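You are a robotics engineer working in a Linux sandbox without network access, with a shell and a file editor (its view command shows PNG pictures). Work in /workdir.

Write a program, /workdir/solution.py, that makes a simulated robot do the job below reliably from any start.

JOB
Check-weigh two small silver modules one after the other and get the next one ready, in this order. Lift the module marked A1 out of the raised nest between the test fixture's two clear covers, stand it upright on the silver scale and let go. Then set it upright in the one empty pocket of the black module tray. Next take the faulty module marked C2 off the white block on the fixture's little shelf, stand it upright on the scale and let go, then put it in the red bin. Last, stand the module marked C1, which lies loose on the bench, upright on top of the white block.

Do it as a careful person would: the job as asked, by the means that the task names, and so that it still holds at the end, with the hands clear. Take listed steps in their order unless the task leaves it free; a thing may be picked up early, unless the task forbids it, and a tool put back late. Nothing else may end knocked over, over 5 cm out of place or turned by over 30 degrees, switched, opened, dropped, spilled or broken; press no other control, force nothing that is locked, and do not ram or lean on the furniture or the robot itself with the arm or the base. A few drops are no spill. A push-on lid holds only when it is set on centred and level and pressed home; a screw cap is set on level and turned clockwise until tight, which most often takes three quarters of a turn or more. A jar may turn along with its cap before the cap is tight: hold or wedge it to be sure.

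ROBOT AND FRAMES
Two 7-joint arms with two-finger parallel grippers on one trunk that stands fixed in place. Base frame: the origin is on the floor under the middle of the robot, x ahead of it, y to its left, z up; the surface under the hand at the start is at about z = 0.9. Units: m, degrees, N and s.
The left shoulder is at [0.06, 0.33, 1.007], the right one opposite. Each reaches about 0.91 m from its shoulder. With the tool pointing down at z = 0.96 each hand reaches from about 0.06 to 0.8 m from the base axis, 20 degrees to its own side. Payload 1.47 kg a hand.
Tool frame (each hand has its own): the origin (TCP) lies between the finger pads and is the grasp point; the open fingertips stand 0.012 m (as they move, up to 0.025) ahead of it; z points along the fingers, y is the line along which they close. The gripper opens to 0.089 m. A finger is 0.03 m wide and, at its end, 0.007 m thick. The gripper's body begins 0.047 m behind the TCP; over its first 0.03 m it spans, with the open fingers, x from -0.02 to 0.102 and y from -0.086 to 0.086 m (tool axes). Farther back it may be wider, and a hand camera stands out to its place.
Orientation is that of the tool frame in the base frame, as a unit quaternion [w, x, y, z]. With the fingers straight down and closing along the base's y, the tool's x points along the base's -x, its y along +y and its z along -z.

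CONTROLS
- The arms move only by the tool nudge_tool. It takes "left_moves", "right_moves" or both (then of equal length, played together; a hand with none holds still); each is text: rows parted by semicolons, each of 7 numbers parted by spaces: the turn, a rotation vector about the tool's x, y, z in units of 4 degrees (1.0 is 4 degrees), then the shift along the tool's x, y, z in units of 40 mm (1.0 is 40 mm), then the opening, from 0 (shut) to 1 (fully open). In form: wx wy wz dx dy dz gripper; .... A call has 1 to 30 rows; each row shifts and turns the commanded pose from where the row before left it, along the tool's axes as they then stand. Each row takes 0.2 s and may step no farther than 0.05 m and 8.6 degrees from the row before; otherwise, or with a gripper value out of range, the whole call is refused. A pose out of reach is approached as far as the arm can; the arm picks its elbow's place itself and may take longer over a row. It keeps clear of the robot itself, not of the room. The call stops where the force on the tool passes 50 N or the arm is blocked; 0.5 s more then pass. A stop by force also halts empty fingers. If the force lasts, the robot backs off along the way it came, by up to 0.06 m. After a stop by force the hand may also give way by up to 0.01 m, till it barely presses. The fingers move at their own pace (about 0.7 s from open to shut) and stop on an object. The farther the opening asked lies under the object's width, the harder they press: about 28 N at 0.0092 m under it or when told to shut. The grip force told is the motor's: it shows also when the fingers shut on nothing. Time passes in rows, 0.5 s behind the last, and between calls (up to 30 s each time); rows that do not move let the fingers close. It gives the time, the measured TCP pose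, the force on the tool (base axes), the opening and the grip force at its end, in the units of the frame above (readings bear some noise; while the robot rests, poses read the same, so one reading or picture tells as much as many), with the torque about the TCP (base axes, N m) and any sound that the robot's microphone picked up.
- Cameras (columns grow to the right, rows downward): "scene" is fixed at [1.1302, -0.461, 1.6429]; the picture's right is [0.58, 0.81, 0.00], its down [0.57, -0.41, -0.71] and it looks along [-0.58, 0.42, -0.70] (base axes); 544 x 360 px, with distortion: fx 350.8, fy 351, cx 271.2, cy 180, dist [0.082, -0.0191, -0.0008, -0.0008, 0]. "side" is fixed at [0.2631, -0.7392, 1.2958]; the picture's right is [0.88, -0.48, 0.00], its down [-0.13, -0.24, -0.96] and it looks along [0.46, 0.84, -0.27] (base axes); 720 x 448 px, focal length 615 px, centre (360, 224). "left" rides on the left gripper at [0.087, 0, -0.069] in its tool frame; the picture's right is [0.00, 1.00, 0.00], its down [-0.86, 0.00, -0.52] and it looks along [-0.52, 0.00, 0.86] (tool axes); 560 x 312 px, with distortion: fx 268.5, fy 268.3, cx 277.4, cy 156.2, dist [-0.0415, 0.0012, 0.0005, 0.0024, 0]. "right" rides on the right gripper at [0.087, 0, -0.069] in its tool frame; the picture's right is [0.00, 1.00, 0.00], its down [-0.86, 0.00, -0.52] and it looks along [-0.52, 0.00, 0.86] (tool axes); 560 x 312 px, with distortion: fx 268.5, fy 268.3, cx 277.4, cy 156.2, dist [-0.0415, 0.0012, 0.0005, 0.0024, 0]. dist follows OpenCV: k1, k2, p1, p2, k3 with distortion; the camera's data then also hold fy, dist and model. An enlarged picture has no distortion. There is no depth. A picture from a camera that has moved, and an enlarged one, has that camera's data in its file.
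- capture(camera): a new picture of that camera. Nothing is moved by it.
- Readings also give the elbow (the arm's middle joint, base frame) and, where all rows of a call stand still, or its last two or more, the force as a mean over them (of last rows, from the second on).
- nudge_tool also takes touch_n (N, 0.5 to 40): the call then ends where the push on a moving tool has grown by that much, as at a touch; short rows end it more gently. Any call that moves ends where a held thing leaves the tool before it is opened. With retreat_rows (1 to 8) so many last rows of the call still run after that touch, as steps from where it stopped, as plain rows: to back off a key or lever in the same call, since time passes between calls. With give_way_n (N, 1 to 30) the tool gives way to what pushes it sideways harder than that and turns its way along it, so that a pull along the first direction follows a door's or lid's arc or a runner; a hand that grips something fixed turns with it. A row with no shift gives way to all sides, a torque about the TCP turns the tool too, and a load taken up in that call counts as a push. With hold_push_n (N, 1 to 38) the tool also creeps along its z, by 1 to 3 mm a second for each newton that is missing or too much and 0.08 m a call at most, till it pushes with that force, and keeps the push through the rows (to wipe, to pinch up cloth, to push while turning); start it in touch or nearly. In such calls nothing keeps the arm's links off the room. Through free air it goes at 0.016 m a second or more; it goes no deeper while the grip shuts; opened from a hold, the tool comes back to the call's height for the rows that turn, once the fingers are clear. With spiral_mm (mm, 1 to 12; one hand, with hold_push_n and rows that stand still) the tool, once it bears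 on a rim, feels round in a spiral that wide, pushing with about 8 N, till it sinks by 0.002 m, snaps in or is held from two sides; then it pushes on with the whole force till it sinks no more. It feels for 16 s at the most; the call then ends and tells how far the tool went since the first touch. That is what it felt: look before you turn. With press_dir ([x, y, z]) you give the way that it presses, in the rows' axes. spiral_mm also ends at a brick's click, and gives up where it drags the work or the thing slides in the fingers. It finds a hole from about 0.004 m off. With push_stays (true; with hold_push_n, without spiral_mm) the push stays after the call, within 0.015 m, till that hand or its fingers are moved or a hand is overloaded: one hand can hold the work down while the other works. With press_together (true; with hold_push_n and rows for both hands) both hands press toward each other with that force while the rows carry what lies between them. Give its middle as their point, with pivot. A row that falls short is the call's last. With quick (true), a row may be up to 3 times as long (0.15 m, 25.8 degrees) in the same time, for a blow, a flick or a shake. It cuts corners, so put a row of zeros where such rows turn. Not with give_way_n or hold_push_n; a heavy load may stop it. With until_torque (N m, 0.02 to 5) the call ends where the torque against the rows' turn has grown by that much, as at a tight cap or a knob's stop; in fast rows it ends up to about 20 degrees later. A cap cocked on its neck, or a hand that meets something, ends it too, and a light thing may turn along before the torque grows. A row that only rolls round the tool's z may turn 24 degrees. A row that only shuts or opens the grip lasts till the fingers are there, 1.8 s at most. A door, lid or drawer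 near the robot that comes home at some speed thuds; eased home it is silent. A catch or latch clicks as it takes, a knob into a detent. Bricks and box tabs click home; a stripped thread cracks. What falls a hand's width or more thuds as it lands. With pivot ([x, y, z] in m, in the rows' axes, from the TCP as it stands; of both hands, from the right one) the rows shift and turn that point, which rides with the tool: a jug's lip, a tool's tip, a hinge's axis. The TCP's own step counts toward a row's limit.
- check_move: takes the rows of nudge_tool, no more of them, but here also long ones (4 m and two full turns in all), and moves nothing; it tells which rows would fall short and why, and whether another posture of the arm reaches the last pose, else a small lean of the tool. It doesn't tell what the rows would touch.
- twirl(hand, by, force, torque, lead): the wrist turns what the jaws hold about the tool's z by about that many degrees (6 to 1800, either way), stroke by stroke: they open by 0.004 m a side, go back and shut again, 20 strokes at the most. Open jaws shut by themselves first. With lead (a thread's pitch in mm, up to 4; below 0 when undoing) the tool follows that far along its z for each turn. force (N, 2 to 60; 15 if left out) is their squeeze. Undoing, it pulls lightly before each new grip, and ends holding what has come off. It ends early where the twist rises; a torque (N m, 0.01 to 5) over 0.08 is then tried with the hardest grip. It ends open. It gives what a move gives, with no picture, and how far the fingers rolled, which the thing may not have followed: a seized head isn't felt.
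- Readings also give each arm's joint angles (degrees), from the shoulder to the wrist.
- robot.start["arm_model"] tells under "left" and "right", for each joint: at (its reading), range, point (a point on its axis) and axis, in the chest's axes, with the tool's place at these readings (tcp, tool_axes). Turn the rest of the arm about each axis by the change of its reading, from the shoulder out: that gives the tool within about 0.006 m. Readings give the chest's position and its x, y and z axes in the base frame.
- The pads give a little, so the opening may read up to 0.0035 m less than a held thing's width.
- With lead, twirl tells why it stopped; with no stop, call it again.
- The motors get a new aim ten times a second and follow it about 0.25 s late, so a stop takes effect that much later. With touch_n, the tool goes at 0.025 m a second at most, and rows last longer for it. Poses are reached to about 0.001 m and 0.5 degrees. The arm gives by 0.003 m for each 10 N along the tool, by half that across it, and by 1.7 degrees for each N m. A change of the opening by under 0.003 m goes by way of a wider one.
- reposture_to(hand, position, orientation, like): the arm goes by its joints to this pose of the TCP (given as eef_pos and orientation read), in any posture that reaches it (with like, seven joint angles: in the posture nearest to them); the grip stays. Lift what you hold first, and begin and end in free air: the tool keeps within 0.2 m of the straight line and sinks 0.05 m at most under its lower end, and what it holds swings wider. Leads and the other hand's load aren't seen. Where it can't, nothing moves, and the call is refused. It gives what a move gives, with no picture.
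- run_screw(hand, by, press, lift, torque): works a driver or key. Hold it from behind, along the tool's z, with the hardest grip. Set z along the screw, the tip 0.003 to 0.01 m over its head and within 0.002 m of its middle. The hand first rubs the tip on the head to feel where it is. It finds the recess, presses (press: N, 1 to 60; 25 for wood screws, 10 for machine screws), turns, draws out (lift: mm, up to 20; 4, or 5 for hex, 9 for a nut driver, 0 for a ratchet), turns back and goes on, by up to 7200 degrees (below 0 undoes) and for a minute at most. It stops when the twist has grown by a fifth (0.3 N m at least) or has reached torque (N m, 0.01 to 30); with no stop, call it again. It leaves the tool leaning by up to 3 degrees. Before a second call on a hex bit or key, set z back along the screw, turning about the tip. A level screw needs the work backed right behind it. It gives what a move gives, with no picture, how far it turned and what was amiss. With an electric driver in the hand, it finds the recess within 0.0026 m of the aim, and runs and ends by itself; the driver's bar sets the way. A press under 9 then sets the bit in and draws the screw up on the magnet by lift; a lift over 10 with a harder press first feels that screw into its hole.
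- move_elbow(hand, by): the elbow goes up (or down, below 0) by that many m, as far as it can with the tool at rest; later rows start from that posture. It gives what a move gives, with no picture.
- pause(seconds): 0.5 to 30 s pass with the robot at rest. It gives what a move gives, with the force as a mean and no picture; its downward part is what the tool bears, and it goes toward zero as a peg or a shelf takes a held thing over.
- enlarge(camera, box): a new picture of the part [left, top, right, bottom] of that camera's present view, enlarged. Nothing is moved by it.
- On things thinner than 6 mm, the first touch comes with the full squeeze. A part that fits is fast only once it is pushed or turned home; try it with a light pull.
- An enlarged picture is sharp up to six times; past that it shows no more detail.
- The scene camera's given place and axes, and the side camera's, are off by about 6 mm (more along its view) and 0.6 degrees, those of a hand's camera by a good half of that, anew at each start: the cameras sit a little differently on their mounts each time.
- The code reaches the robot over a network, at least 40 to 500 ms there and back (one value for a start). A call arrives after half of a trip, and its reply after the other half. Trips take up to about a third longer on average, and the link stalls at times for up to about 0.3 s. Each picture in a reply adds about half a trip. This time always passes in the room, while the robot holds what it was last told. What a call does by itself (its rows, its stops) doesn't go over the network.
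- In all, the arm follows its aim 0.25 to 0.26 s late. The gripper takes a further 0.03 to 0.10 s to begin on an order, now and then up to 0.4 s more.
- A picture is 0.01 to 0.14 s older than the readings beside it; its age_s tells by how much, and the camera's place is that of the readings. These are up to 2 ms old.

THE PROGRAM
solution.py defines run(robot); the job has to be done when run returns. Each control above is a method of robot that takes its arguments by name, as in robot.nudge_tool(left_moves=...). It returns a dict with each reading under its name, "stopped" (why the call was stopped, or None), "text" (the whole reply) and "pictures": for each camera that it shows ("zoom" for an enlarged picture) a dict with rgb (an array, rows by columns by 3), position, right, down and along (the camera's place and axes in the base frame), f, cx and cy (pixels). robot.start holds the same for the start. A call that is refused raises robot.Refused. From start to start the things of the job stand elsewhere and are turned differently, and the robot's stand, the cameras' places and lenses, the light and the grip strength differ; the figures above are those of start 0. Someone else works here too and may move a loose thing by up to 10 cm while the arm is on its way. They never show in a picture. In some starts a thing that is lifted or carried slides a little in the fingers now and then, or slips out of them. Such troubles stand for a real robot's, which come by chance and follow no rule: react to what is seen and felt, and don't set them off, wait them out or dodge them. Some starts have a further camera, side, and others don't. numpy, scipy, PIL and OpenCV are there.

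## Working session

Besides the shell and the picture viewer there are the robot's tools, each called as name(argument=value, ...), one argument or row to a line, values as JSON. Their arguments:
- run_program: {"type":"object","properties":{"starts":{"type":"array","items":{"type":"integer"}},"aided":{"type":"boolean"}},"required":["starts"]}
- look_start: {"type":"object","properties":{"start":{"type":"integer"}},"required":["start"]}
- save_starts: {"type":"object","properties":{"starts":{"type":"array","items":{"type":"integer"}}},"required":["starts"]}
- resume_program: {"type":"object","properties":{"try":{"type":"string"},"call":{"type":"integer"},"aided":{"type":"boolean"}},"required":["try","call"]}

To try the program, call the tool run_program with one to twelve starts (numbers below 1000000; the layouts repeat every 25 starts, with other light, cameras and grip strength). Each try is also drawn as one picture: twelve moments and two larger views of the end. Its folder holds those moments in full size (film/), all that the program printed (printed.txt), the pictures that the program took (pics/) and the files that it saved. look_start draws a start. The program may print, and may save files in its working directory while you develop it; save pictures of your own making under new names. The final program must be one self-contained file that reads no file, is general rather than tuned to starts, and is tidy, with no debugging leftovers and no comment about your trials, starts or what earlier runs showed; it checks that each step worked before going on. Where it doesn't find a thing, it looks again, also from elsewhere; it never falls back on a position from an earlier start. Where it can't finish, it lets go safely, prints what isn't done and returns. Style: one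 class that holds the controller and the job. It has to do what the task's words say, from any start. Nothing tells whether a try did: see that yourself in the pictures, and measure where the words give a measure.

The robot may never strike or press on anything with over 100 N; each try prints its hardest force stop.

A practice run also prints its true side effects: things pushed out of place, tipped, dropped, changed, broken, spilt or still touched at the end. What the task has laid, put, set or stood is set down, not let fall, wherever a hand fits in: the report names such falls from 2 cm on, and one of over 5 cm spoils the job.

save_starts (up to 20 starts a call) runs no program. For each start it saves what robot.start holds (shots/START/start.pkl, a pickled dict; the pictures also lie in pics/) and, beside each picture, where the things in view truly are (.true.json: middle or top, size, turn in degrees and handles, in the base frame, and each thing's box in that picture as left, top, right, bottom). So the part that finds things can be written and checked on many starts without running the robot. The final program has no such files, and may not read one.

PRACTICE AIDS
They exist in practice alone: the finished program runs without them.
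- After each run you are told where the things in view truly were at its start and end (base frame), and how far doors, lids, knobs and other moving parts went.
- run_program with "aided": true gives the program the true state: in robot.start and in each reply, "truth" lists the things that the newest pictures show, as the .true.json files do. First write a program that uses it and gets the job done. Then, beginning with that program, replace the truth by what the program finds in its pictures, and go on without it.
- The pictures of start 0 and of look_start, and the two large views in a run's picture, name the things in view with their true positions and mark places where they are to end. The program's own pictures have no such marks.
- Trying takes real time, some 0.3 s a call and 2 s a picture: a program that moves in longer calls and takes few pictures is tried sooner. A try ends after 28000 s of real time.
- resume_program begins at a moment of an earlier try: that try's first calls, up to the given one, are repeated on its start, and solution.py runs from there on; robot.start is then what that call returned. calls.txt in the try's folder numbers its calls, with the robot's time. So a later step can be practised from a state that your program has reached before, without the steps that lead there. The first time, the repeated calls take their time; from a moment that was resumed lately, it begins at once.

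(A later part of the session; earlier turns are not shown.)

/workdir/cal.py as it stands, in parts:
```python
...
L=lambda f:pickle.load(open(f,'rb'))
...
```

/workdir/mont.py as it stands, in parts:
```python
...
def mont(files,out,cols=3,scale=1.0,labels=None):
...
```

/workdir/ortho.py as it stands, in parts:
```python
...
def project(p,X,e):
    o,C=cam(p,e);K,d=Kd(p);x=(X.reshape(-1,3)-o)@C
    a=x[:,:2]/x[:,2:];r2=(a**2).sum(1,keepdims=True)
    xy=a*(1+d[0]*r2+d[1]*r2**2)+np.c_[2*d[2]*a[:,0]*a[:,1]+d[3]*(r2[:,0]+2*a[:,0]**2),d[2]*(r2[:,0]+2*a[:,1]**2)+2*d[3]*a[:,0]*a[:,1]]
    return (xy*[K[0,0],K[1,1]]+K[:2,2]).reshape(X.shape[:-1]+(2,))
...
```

```bash
cd /workdir; cat cal.py ortho.py pm.py mont.py; ls runs/007_start2 | head -80
```

```text
import pickle,glob,cv2,numpy as np,itertools
from scipy.spatial.transform import Rotation as Rot
from scipy.optimize import least_squares
np.set_printoptions(precision=4,suppress=True,linewidth=200)
L=lambda f:pickle.load(open(f,'rb'))
def Kd(p): return np.array([[p['f'],0,p['cx']],[0,p.get('fy',p['f']),p['cy']],[0,0,1.]]),np.array(p.get('dist',np.zeros(5)),float)
def axes(p):
    C=np.stack([p['right'],p['down'],p['along']],1); u,_,v=np.linalg.svd(C); return u@v
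def cam(p,e):
    C=axes(p); return p['position']+C@e[:3], C@Rot.from_rotvec(e[3:]).as_matrix()
def norm(p,uv):
    K,d=Kd(p); return cv2.undistortPoints(np.array(uv,float).reshape(-1,1,2),K,d).reshape(-1,2)
def tri(cams,xs):
    A=np.zeros((3,3));b=np.zeros(3)
    for (o,C),x in zip(cams,xs):
        d=C@np.r_[x,1];d/=np.linalg.norm(d);M=np.eye(3)-np.outer(d,d);A+=M;b+=M@o
    return np.linalg.solve(A,b)
def calib(pics,off=0.0):
    sift=cv2.SIFT_create(contrastThreshold=0.015,enable_precise_upscale=True)
    F=[]
    for p in pics:
        k,d=sift.detectAndCompute(cv2.cvtColor(p['rgb'],cv2.COLOR_RGB2GRAY),None)
        F.append((norm(p,np.array([q.pt for q in k])+off),d))
    M=[]
    for i,j in itertools.combinations(range(len(pics)),2):
        if np.linalg.norm(pics[i]['position']-pics[j]['position'])<0.03: continue
        for a,b in cv2.BFMatcher().knnMatch(F[i][1],F[j][1],k=2):
            if a.distance<0.7*b.distance: M.append((i,j,*F[i][0][a.queryIdx],*F[j][0][a.trainIdx]))
    M=np.array(M); I=M[:,0].astype(int);J=M[:,1].astype(int)
    def res(e,sel):
        cs=[cam(p,e) for p in pics];O=np.array([c[0] for c in cs]);C=np.array([c[1] for c in cs])
        m=M[sel];i=I[sel];j=J[sel]
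        a=np.einsum('nij,nj->ni',C[i],np.c_[m[:,2:4],np.ones(len(m))]);b=np.einsum('nij,nj->ni',C[j],np.c_[m[:,4:6],np.ones(len(m))])
        a/=np.linalg.norm(a,axis=1)[:,None];b/=np.linalg.norm(b,axis=1)[:,None]
        n=np.cross(a,b);nn=np.linalg.norm(n,axis=1)
        t=np.einsum('ni,ni->n',np.cross(O[j]-O[i],b),n)/nn**2
        z=(O[i]+a*t[:,None])[:,2]
        return np.einsum('ni,ni->n',O[j]-O[i],n)/nn*1000,z
    al=np.ones(len(M),bool);r,z=res(np.zeros(6),al);sel=(abs(r)<15)&(z>0.87)&(z<1.03)
    e=np.zeros(6)
    for sc in (2,0.5,0.2):
        s=least_squares(lambda e:res(e,sel)[0],e,loss='cauchy',f_scale=sc,x_scale=1e-3);e=s.x
    r,z=res(e,sel);print(sel.sum(),'median mm',np.median(abs(r)),'e',e[:3]*1000,np.degrees(e[3:]),'sd',np.sqrt(np.diag(np.linalg.inv(s.jac.T@s.jac)))*0.2*np.r_[[1000]*3,[57]*3])
    return e
if __name__=='__main__':
    pics=[L(f) for f in sorted(glob.glob('d21/*.pkl')) if not f.startswith('d21/f_')]
    pics=[p for p in pics if p['hand']=='right']
    full=[p for p in pics if 'dist' in p]; z=[p for p in pics if 'dist' not in p]
    calib(full);calib(z);calib(full,0.5);calib(z,0.5)
    e=calib(pics); np.save('d21/e.npy',e)
    p=pics[0]; P,R=p['pose']; print(R.T@(p['position']-P), R.T@axes(p))
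    for p in pics[::5]:
        P,R=p['pose']; print(R.T@(p['position']-P), (R.T@axes(p))[:,2])
from cal import *
def project(p,X,e):
    o,C=cam(p,e);K,d=Kd(p);x=(X.reshape(-1,3)-o)@C
    a=x[:,:2]/x[:,2:];r2=(a**2).sum(1,keepdims=True)
    xy=a*(1+d[0]*r2+d[1]*r2**2)+np.c_[2*d[2]*a[:,0]*a[:,1]+d[3]*(r2[:,0]+2*a[:,0]**2),d[2]*(r2[:,0]+2*a[:,1]**2)+2*d[3]*a[:,0]*a[:,1]]
    return (xy*[K[0,0],K[1,1]]+K[:2,2]).reshape(X.shape[:-1]+(2,))
def ortho(p,e,c,z,hx,hy,res,grid=0.01):
    xs=np.arange(hx,-hx,-res);ys=np.arange(hy,-hy,-res)
    X=np.stack(np.broadcast_arrays(c[0]+xs[:,None],c[1]+ys[None,:],z),-1)
    uv=project(p,X,e).astype(np.float32)
    im=cv2.remap(cv2.cvtColor(p['rgb'],cv2.COLOR_RGB2BGR),uv[...,0],uv[...,1],cv2.INTER_CUBIC)
    for g in np.arange(-50,51)*grid:
        k=round(g/grid)
        if abs(g)<hx:
            v=int((hx-g)/res);cv2.line(im,(0,v),(12 if k%2==0 else 6,v),(0,0,255))
            if k%2==0:cv2.putText(im,'%d'%round(g*1000),(13,v+4),0,.38,(0,0,255))
        if abs(g)<hy:
            u=int((hy-g)/res);cv2.line(im,(u,0),(u,12 if k%2==0 else 6),(0,0,255))
            if k%2==0:cv2.putText(im,'%d'%round(g*1000),(u-10,24),0,.38,(0,0,255))
    return im
import sys,pickle,cv2
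from mont import mont
ims=[cv2.cvtColor(pickle.load(open(f,'rb'))['rgb'],cv2.COLOR_RGB2BGR) for f in sys.argv[4:]]
mont(ims,sys.argv[1],int(sys.argv[2]),float(sys.argv[3]),labels=sys.argv[4:])
import sys,cv2,numpy as np
def mont(files,out,cols=3,scale=1.0,labels=None):
    ims=[cv2.imread(f) if isinstance(f,str) else f for f in files]
    h=max(i.shape[0] for i in ims); w=max(i.shape[1] for i in ims)
    rows=(len(ims)+cols-1)//cols
    M=np.zeros((rows*h,cols*w,3),np.uint8)
    for k,i in enumerate(ims):
        i=i.copy()
        lab=labels[k] if labels else (files[k][-34:] if isinstance(files[k],str) else str(k))
        cv2.putText(i,lab,(3,14),0,0.45,(0,255,255),1)
        M[k//cols*h:k//cols*h+i.shape[0],k%cols*w:k%cols*w+i.shape[1]]=i
    if scale!=1: M=cv2.resize(M,None,fx=scale,fy=scale,interpolation=cv2.INTER_AREA if scale<1 else cv2.INTER_CUBIC)
    cv2.imwrite(out,M)
if __name__=='__main__':
    mont(sys.argv[4:],sys.argv[1],int(sys.argv[2]),float(sys.argv[3]))
calls.txt
film
film.png
lostzoom10.pkl
p01_homeright.pkl
p02_homeleft.pkl
p03_surveyright.pkl
p04_surveyleft.pkl
p05_A1s_look.pkl
p06_A1s_pre.pkl
p07_A1s_at.pkl
p08_A1s_lift.pkl
p09_A1s_carry.pkl
p10_A1s_lost.pkl
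pics
printed.txt
solution.py
```

```bash
cd /workdir; python pm.py v/a.png 3 1 runs/007_start4/p0[1-9]*.pkl; python pm.py v/b.png 2 1.5 d21/a1_full0.pkl d21/c2_full.pkl d21/scale_full.pkl d21/tray_full.pkl d21/bin_full.pkl d21/f_050.pkl; python - <<E
from cal import *
p=L('runs/007_start4/p03_surveyright.pkl')
for t in p['truth']: print(t)
print({k:v for k,v in p.items() if k not in('rgb','truth')})
E
```

```text
{'name': 'small silver module', 'centre': [0.848, -0.279, 0.96], 'size': [0.032, 0.04, 0.028], 'yaw': 90.0, 'tilt': 0, 'foot_top_z': [0.946, 0.974]}
{'name': 'bench scale pan', 'top': [0.523, -0.1, 0.918], 'size': [0.146, 0.14], 'yaw': -90.0}
{'name': 'corner tray pocket', 'top': [0.645, 0.067, 0.904], 'size': [0.05, 0.054], 'yaw': -90.0}
{'name': 'small silver module', 'centre': [0.649, -0.13, 0.987], 'size': [0.032, 0.04, 0.028], 'yaw': 90.0, 'tilt': 0, 'foot_top_z': [0.973, 1.001]}
{'name': 'red reject bin', 'top': [0.434, 0.315, 0.902], 'size': [0.1, 0.14], 'yaw': 22.0}
{'name': 'small silver module', 'centre': [0.555, -0.27, 0.914], 'size': [0.032, 0.04, 0.028], 'yaw': 90.0, 'tilt': 0, 'foot_top_z': [0.9, 0.927]}
{'name': 'white setting block', 'centre': [0.649, -0.13, 0.964], 'size': [0.079, 0.05, 0.018], 'yaw': 90.0, 'tilt': 0, 'foot_top_z': [0.955, 0.973]}
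{'name': 'red reject bin', 'centre': [0.434, 0.315, 0.927], 'size': [0.11, 0.15, 0.055], 'yaw': 22.0, 'tilt': 0, 'foot_top_z': [0.9, 0.955]}
{'name': 'bench scale', 'centre': [0.505, -0.1, 0.909], 'size': [0.17, 0.22, 0.018], 'yaw': -90.0, 'tilt': 0, 'foot_top_z': [0.9, 0.918]}
{'name': 'bench scale tare button', 'centre': [0.419, -0.155, 0.919], 'handles': [[0.419, -0.155, 0.921]], 'moves': 'slides', 'axis': [0.0, 0.0, -1.0], 'now': -0.0, 'shut_open': [0.0, 0.002]}
{'name': 'right clamp lever', 'centre': [0.765, -0.03, 0.957], 'handles': [[0.765, -0.03, 0.969]], 'moves': 'turns', 'axis': [-1.0, 0.0, 0.0], 'pivot': [0.765, -0.028, 0.91], 'now': -0.0, 'shut_open': [0.0, 59.0]}
{'name': 'right clamp bar', 'centre': [0.765, -0.054, 0.917], 'moves': 'turns', 'axis': [-1.0, 0.0, 0.0], 'pivot': [0.765, -0.019, 0.923], 'now': -1.0, 'shut_open': [-3.0, 90.0]}
{'name': 'insulation test cover', 'centre': [0.835, -0.177, 0.932], 'handles': [[0.75, -0.165, 0.936]], 'moves': 'turns', 'axis': [0.0, 1.0, 0.0], 'pivot': [0.915, -0.184, 0.926], 'now': -0.0, 'shut_open': [0.0, 100.0]}
{'name': 'small silver module', 'centre': [0.705, 0.068, 0.918], 'size': [0.032, 0.04, 0.028], 'yaw': -87.0, 'tilt': 0, 'foot_top_z': [0.904, 0.931]}
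{'name': 'steel earthing plate', 'centre': [0.82, -0.065, 0.921], 'size': [0.04, 0.15, 0.038], 'yaw': 90.0, 'tilt': 0, 'foot_top_z': [0.902, 0.94], 'handles': [[0.839, -0.065, 0.934]]}
{'name': 'small silver module', 'centre': [0.645, 0.123, 0.918], 'size': [0.032, 0.04, 0.028], 'yaw': -88.0, 'tilt': 0, 'foot_top_z': [0.904, 0.931]}
{'position': array([ 0.5891, -0.1593,  1.3447]), 'right': array([ 0.0004, -1.    , -0.004 ]), 'down': array([-0.9887,  0.0002, -0.1502]), 'along': array([ 0.1502,  0.004 , -0.9887]), 'f': 268.5, 'cx': 277.4, 'cy': 156.2, 'fy': 268.3, 'dist': array([-0.0415,  0.0012,  0.0005,  0.0024,  0.    ]), 'model': 'radial', 'age_s': 0.027, 'pose': (array([ 0.567 , -0.1584,  1.2367]), array([[ 0.7686,  0.0039,  0.6397],
       [-0.0002, -1.    ,  0.0063],
       [ 0.6397, -0.005 , -0.7686]])), 'opening': 0.0887, 'hand': 'right'}
```

View /workdir/v/a.png

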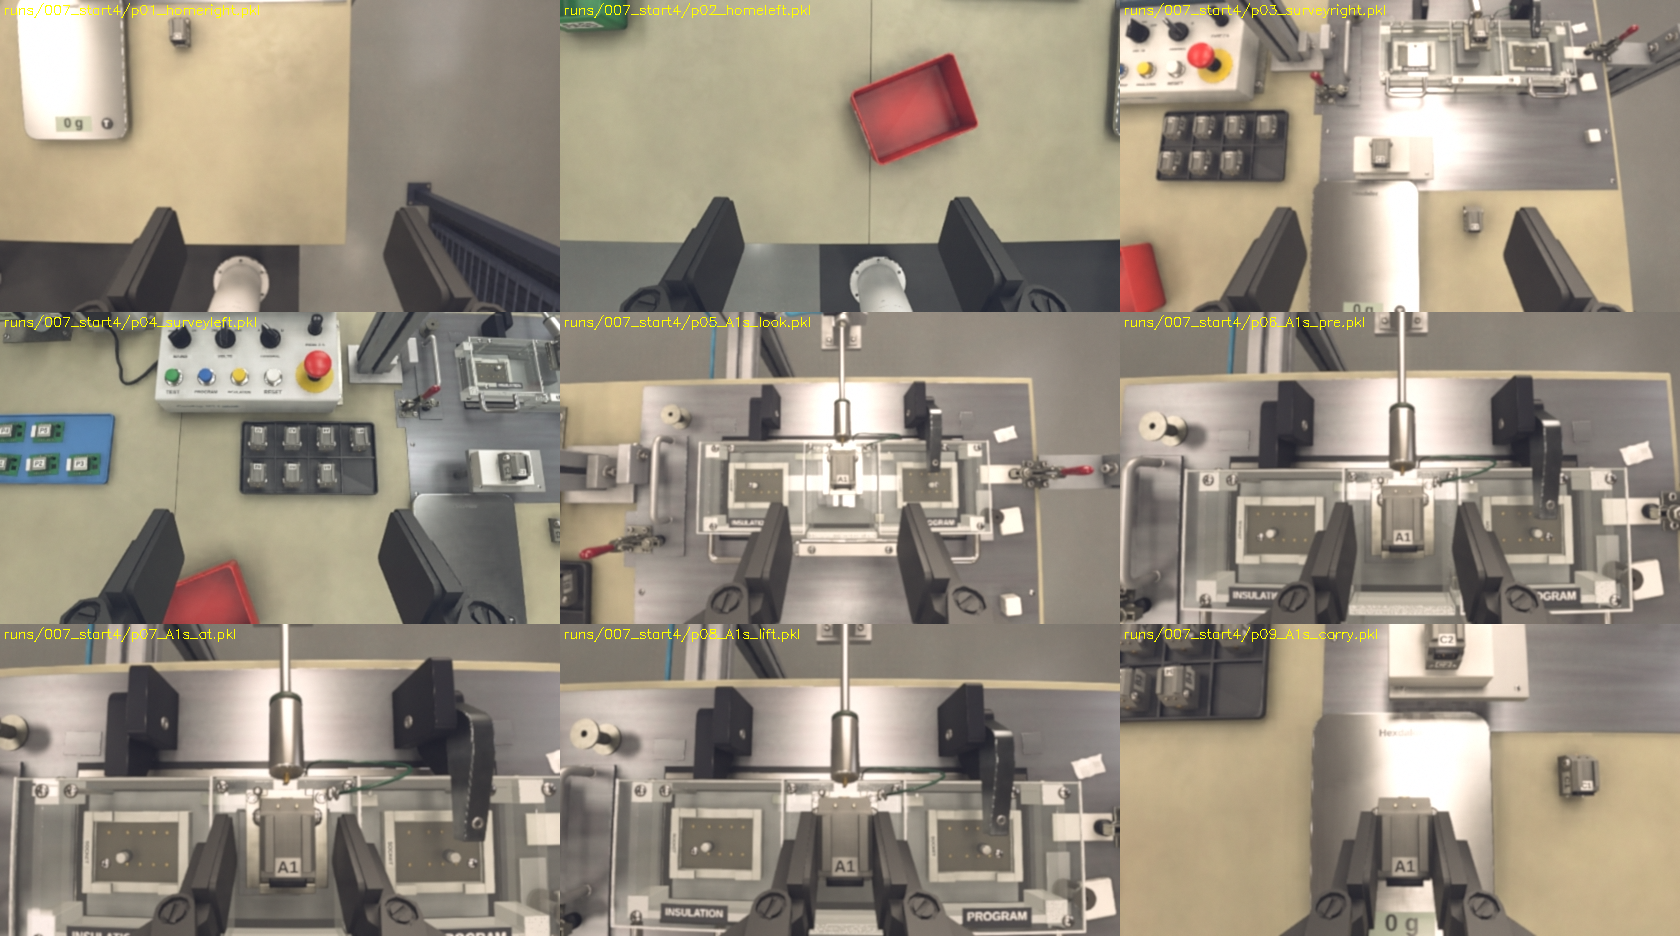

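View /workdir/v/b.png

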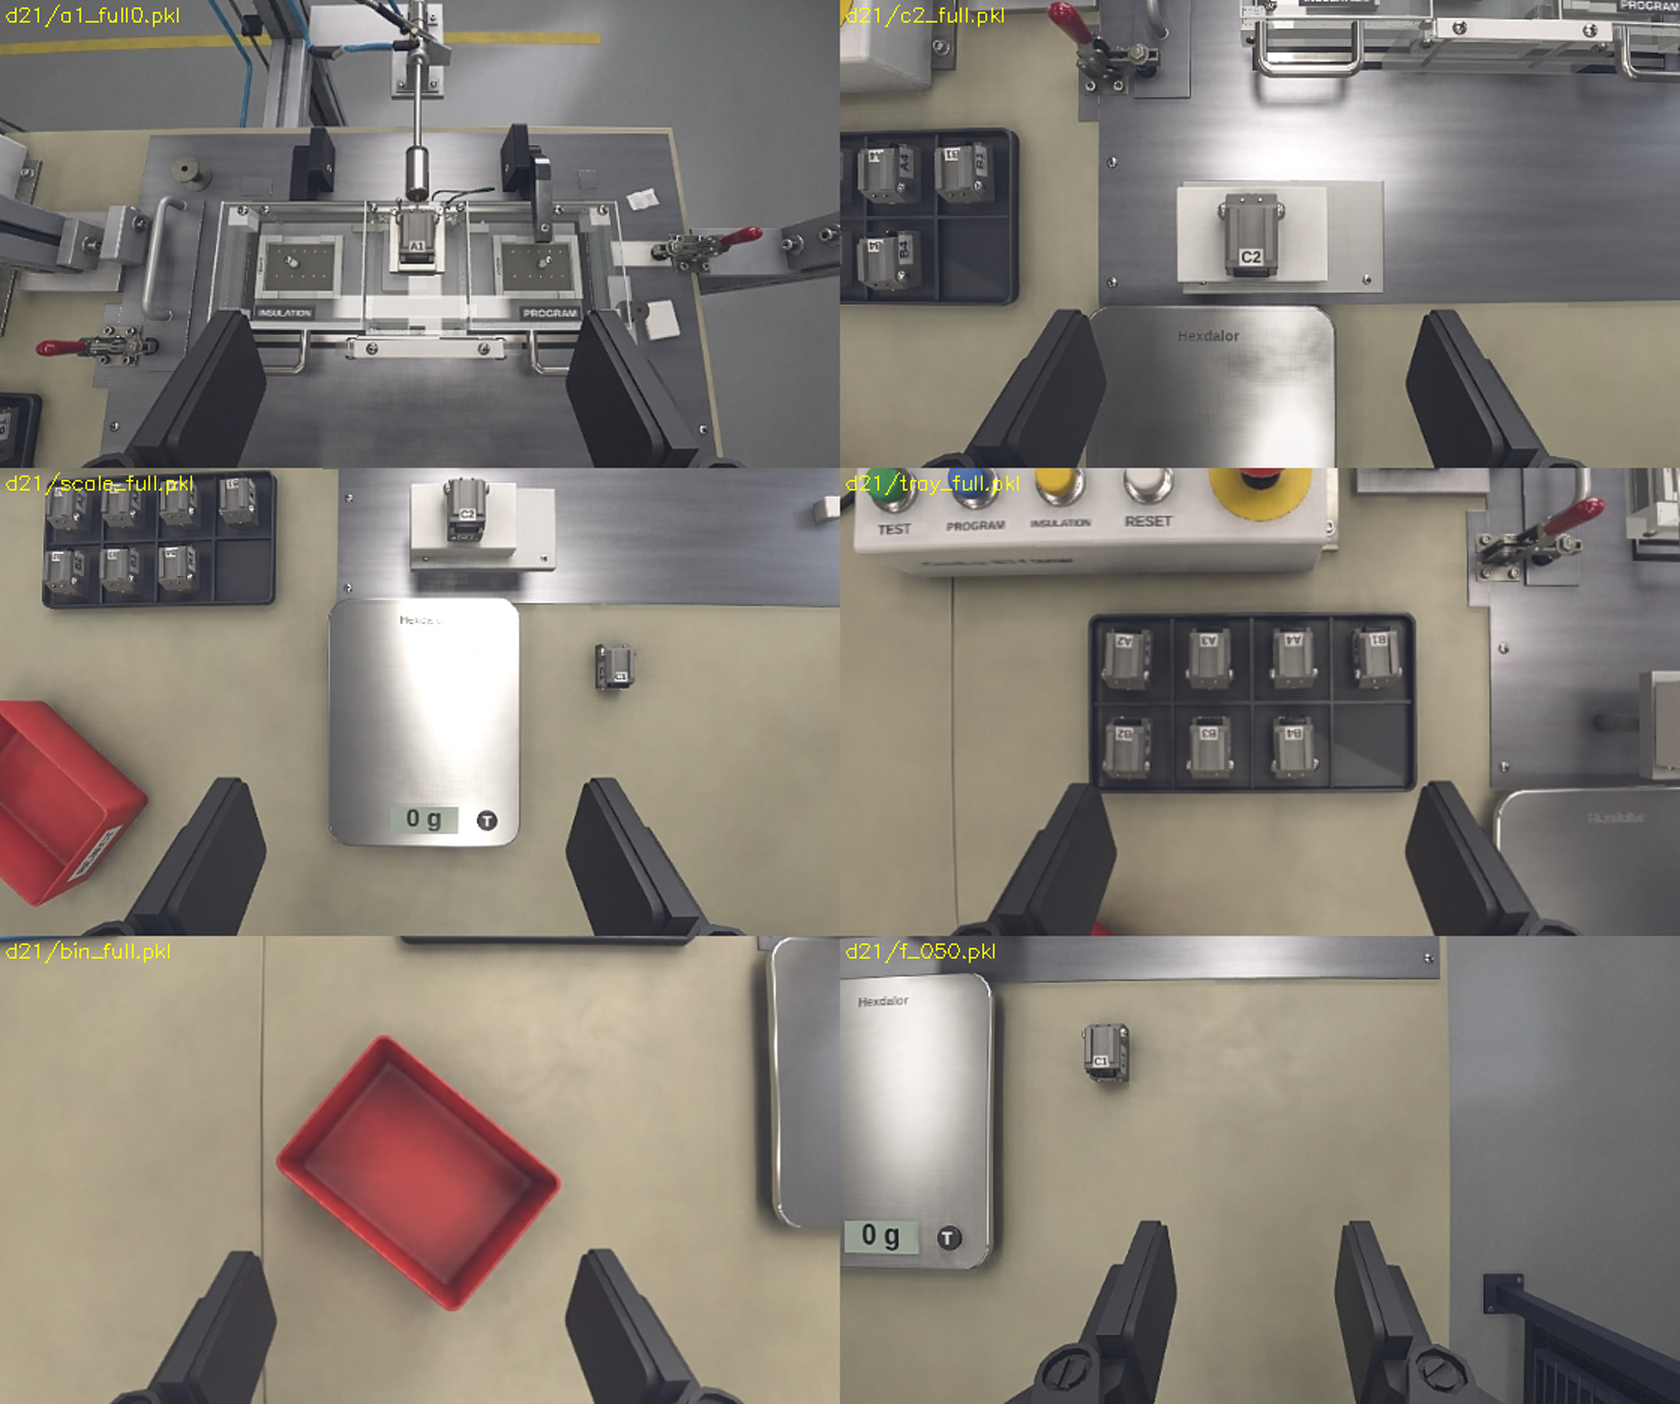

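```bash
cd /workdir; cat > t1.py <<'E'
from ortho import *
from mont import mont
e=np.load('d21/e.npy')
ims=[]
for n in ('f_089','f_050','f_000'):
    p=L('d21/%s.pkl'%n); P,R=p['pose']; o=p['opening']; print(o)
    tip=np.interp(o,[0,.032,.05,.07,.089],[.0248,.0248,.0229,.0187,.012])
    S=4
    im=cv2.resize(cv2.cvtColor(p['rgb'],cv2.COLOR_RGB2BGR),None,fx=S,fy=S,interpolation=cv2.INTER_CUBIC)
    im=(255*(im/255.)**0.55).astype(np.uint8)
    for s in (-1,1):
        for a,b in [((.015,o/2,tip),(-.015,o/2,tip)),((.015,o/2,tip),(.015,o/2,tip-.05)),((-.015,o/2,tip),(-.015,o/2,tip-.05)),((.015,o/2,tip),(.015,o/2+.007,tip)),((.015,o/2+.007,tip),(.015,o/2+.007,tip-.05))]:
            X=np.linspace(a,b,11)*[1,s,1]
            for u in project(p,P+X@R.T,e): cv2.circle(im,tuple(np.round((u+.5)*S-.5).astype(int)),2,(0,0,255),-1)
    ims.append(im[170*S:,60*S:500*S])
mont(ims,'v/a.png',1,0.9)
E
python t1.py; python pm.py v/b.png 4 0.75 d21/c1_[0-9]*.pkl d21/c2_z.pkl runs/007_start2/lostz* runs/007_start3/lostz* d21/a1_z*
```

```text
0.089
0.05
0.0
```

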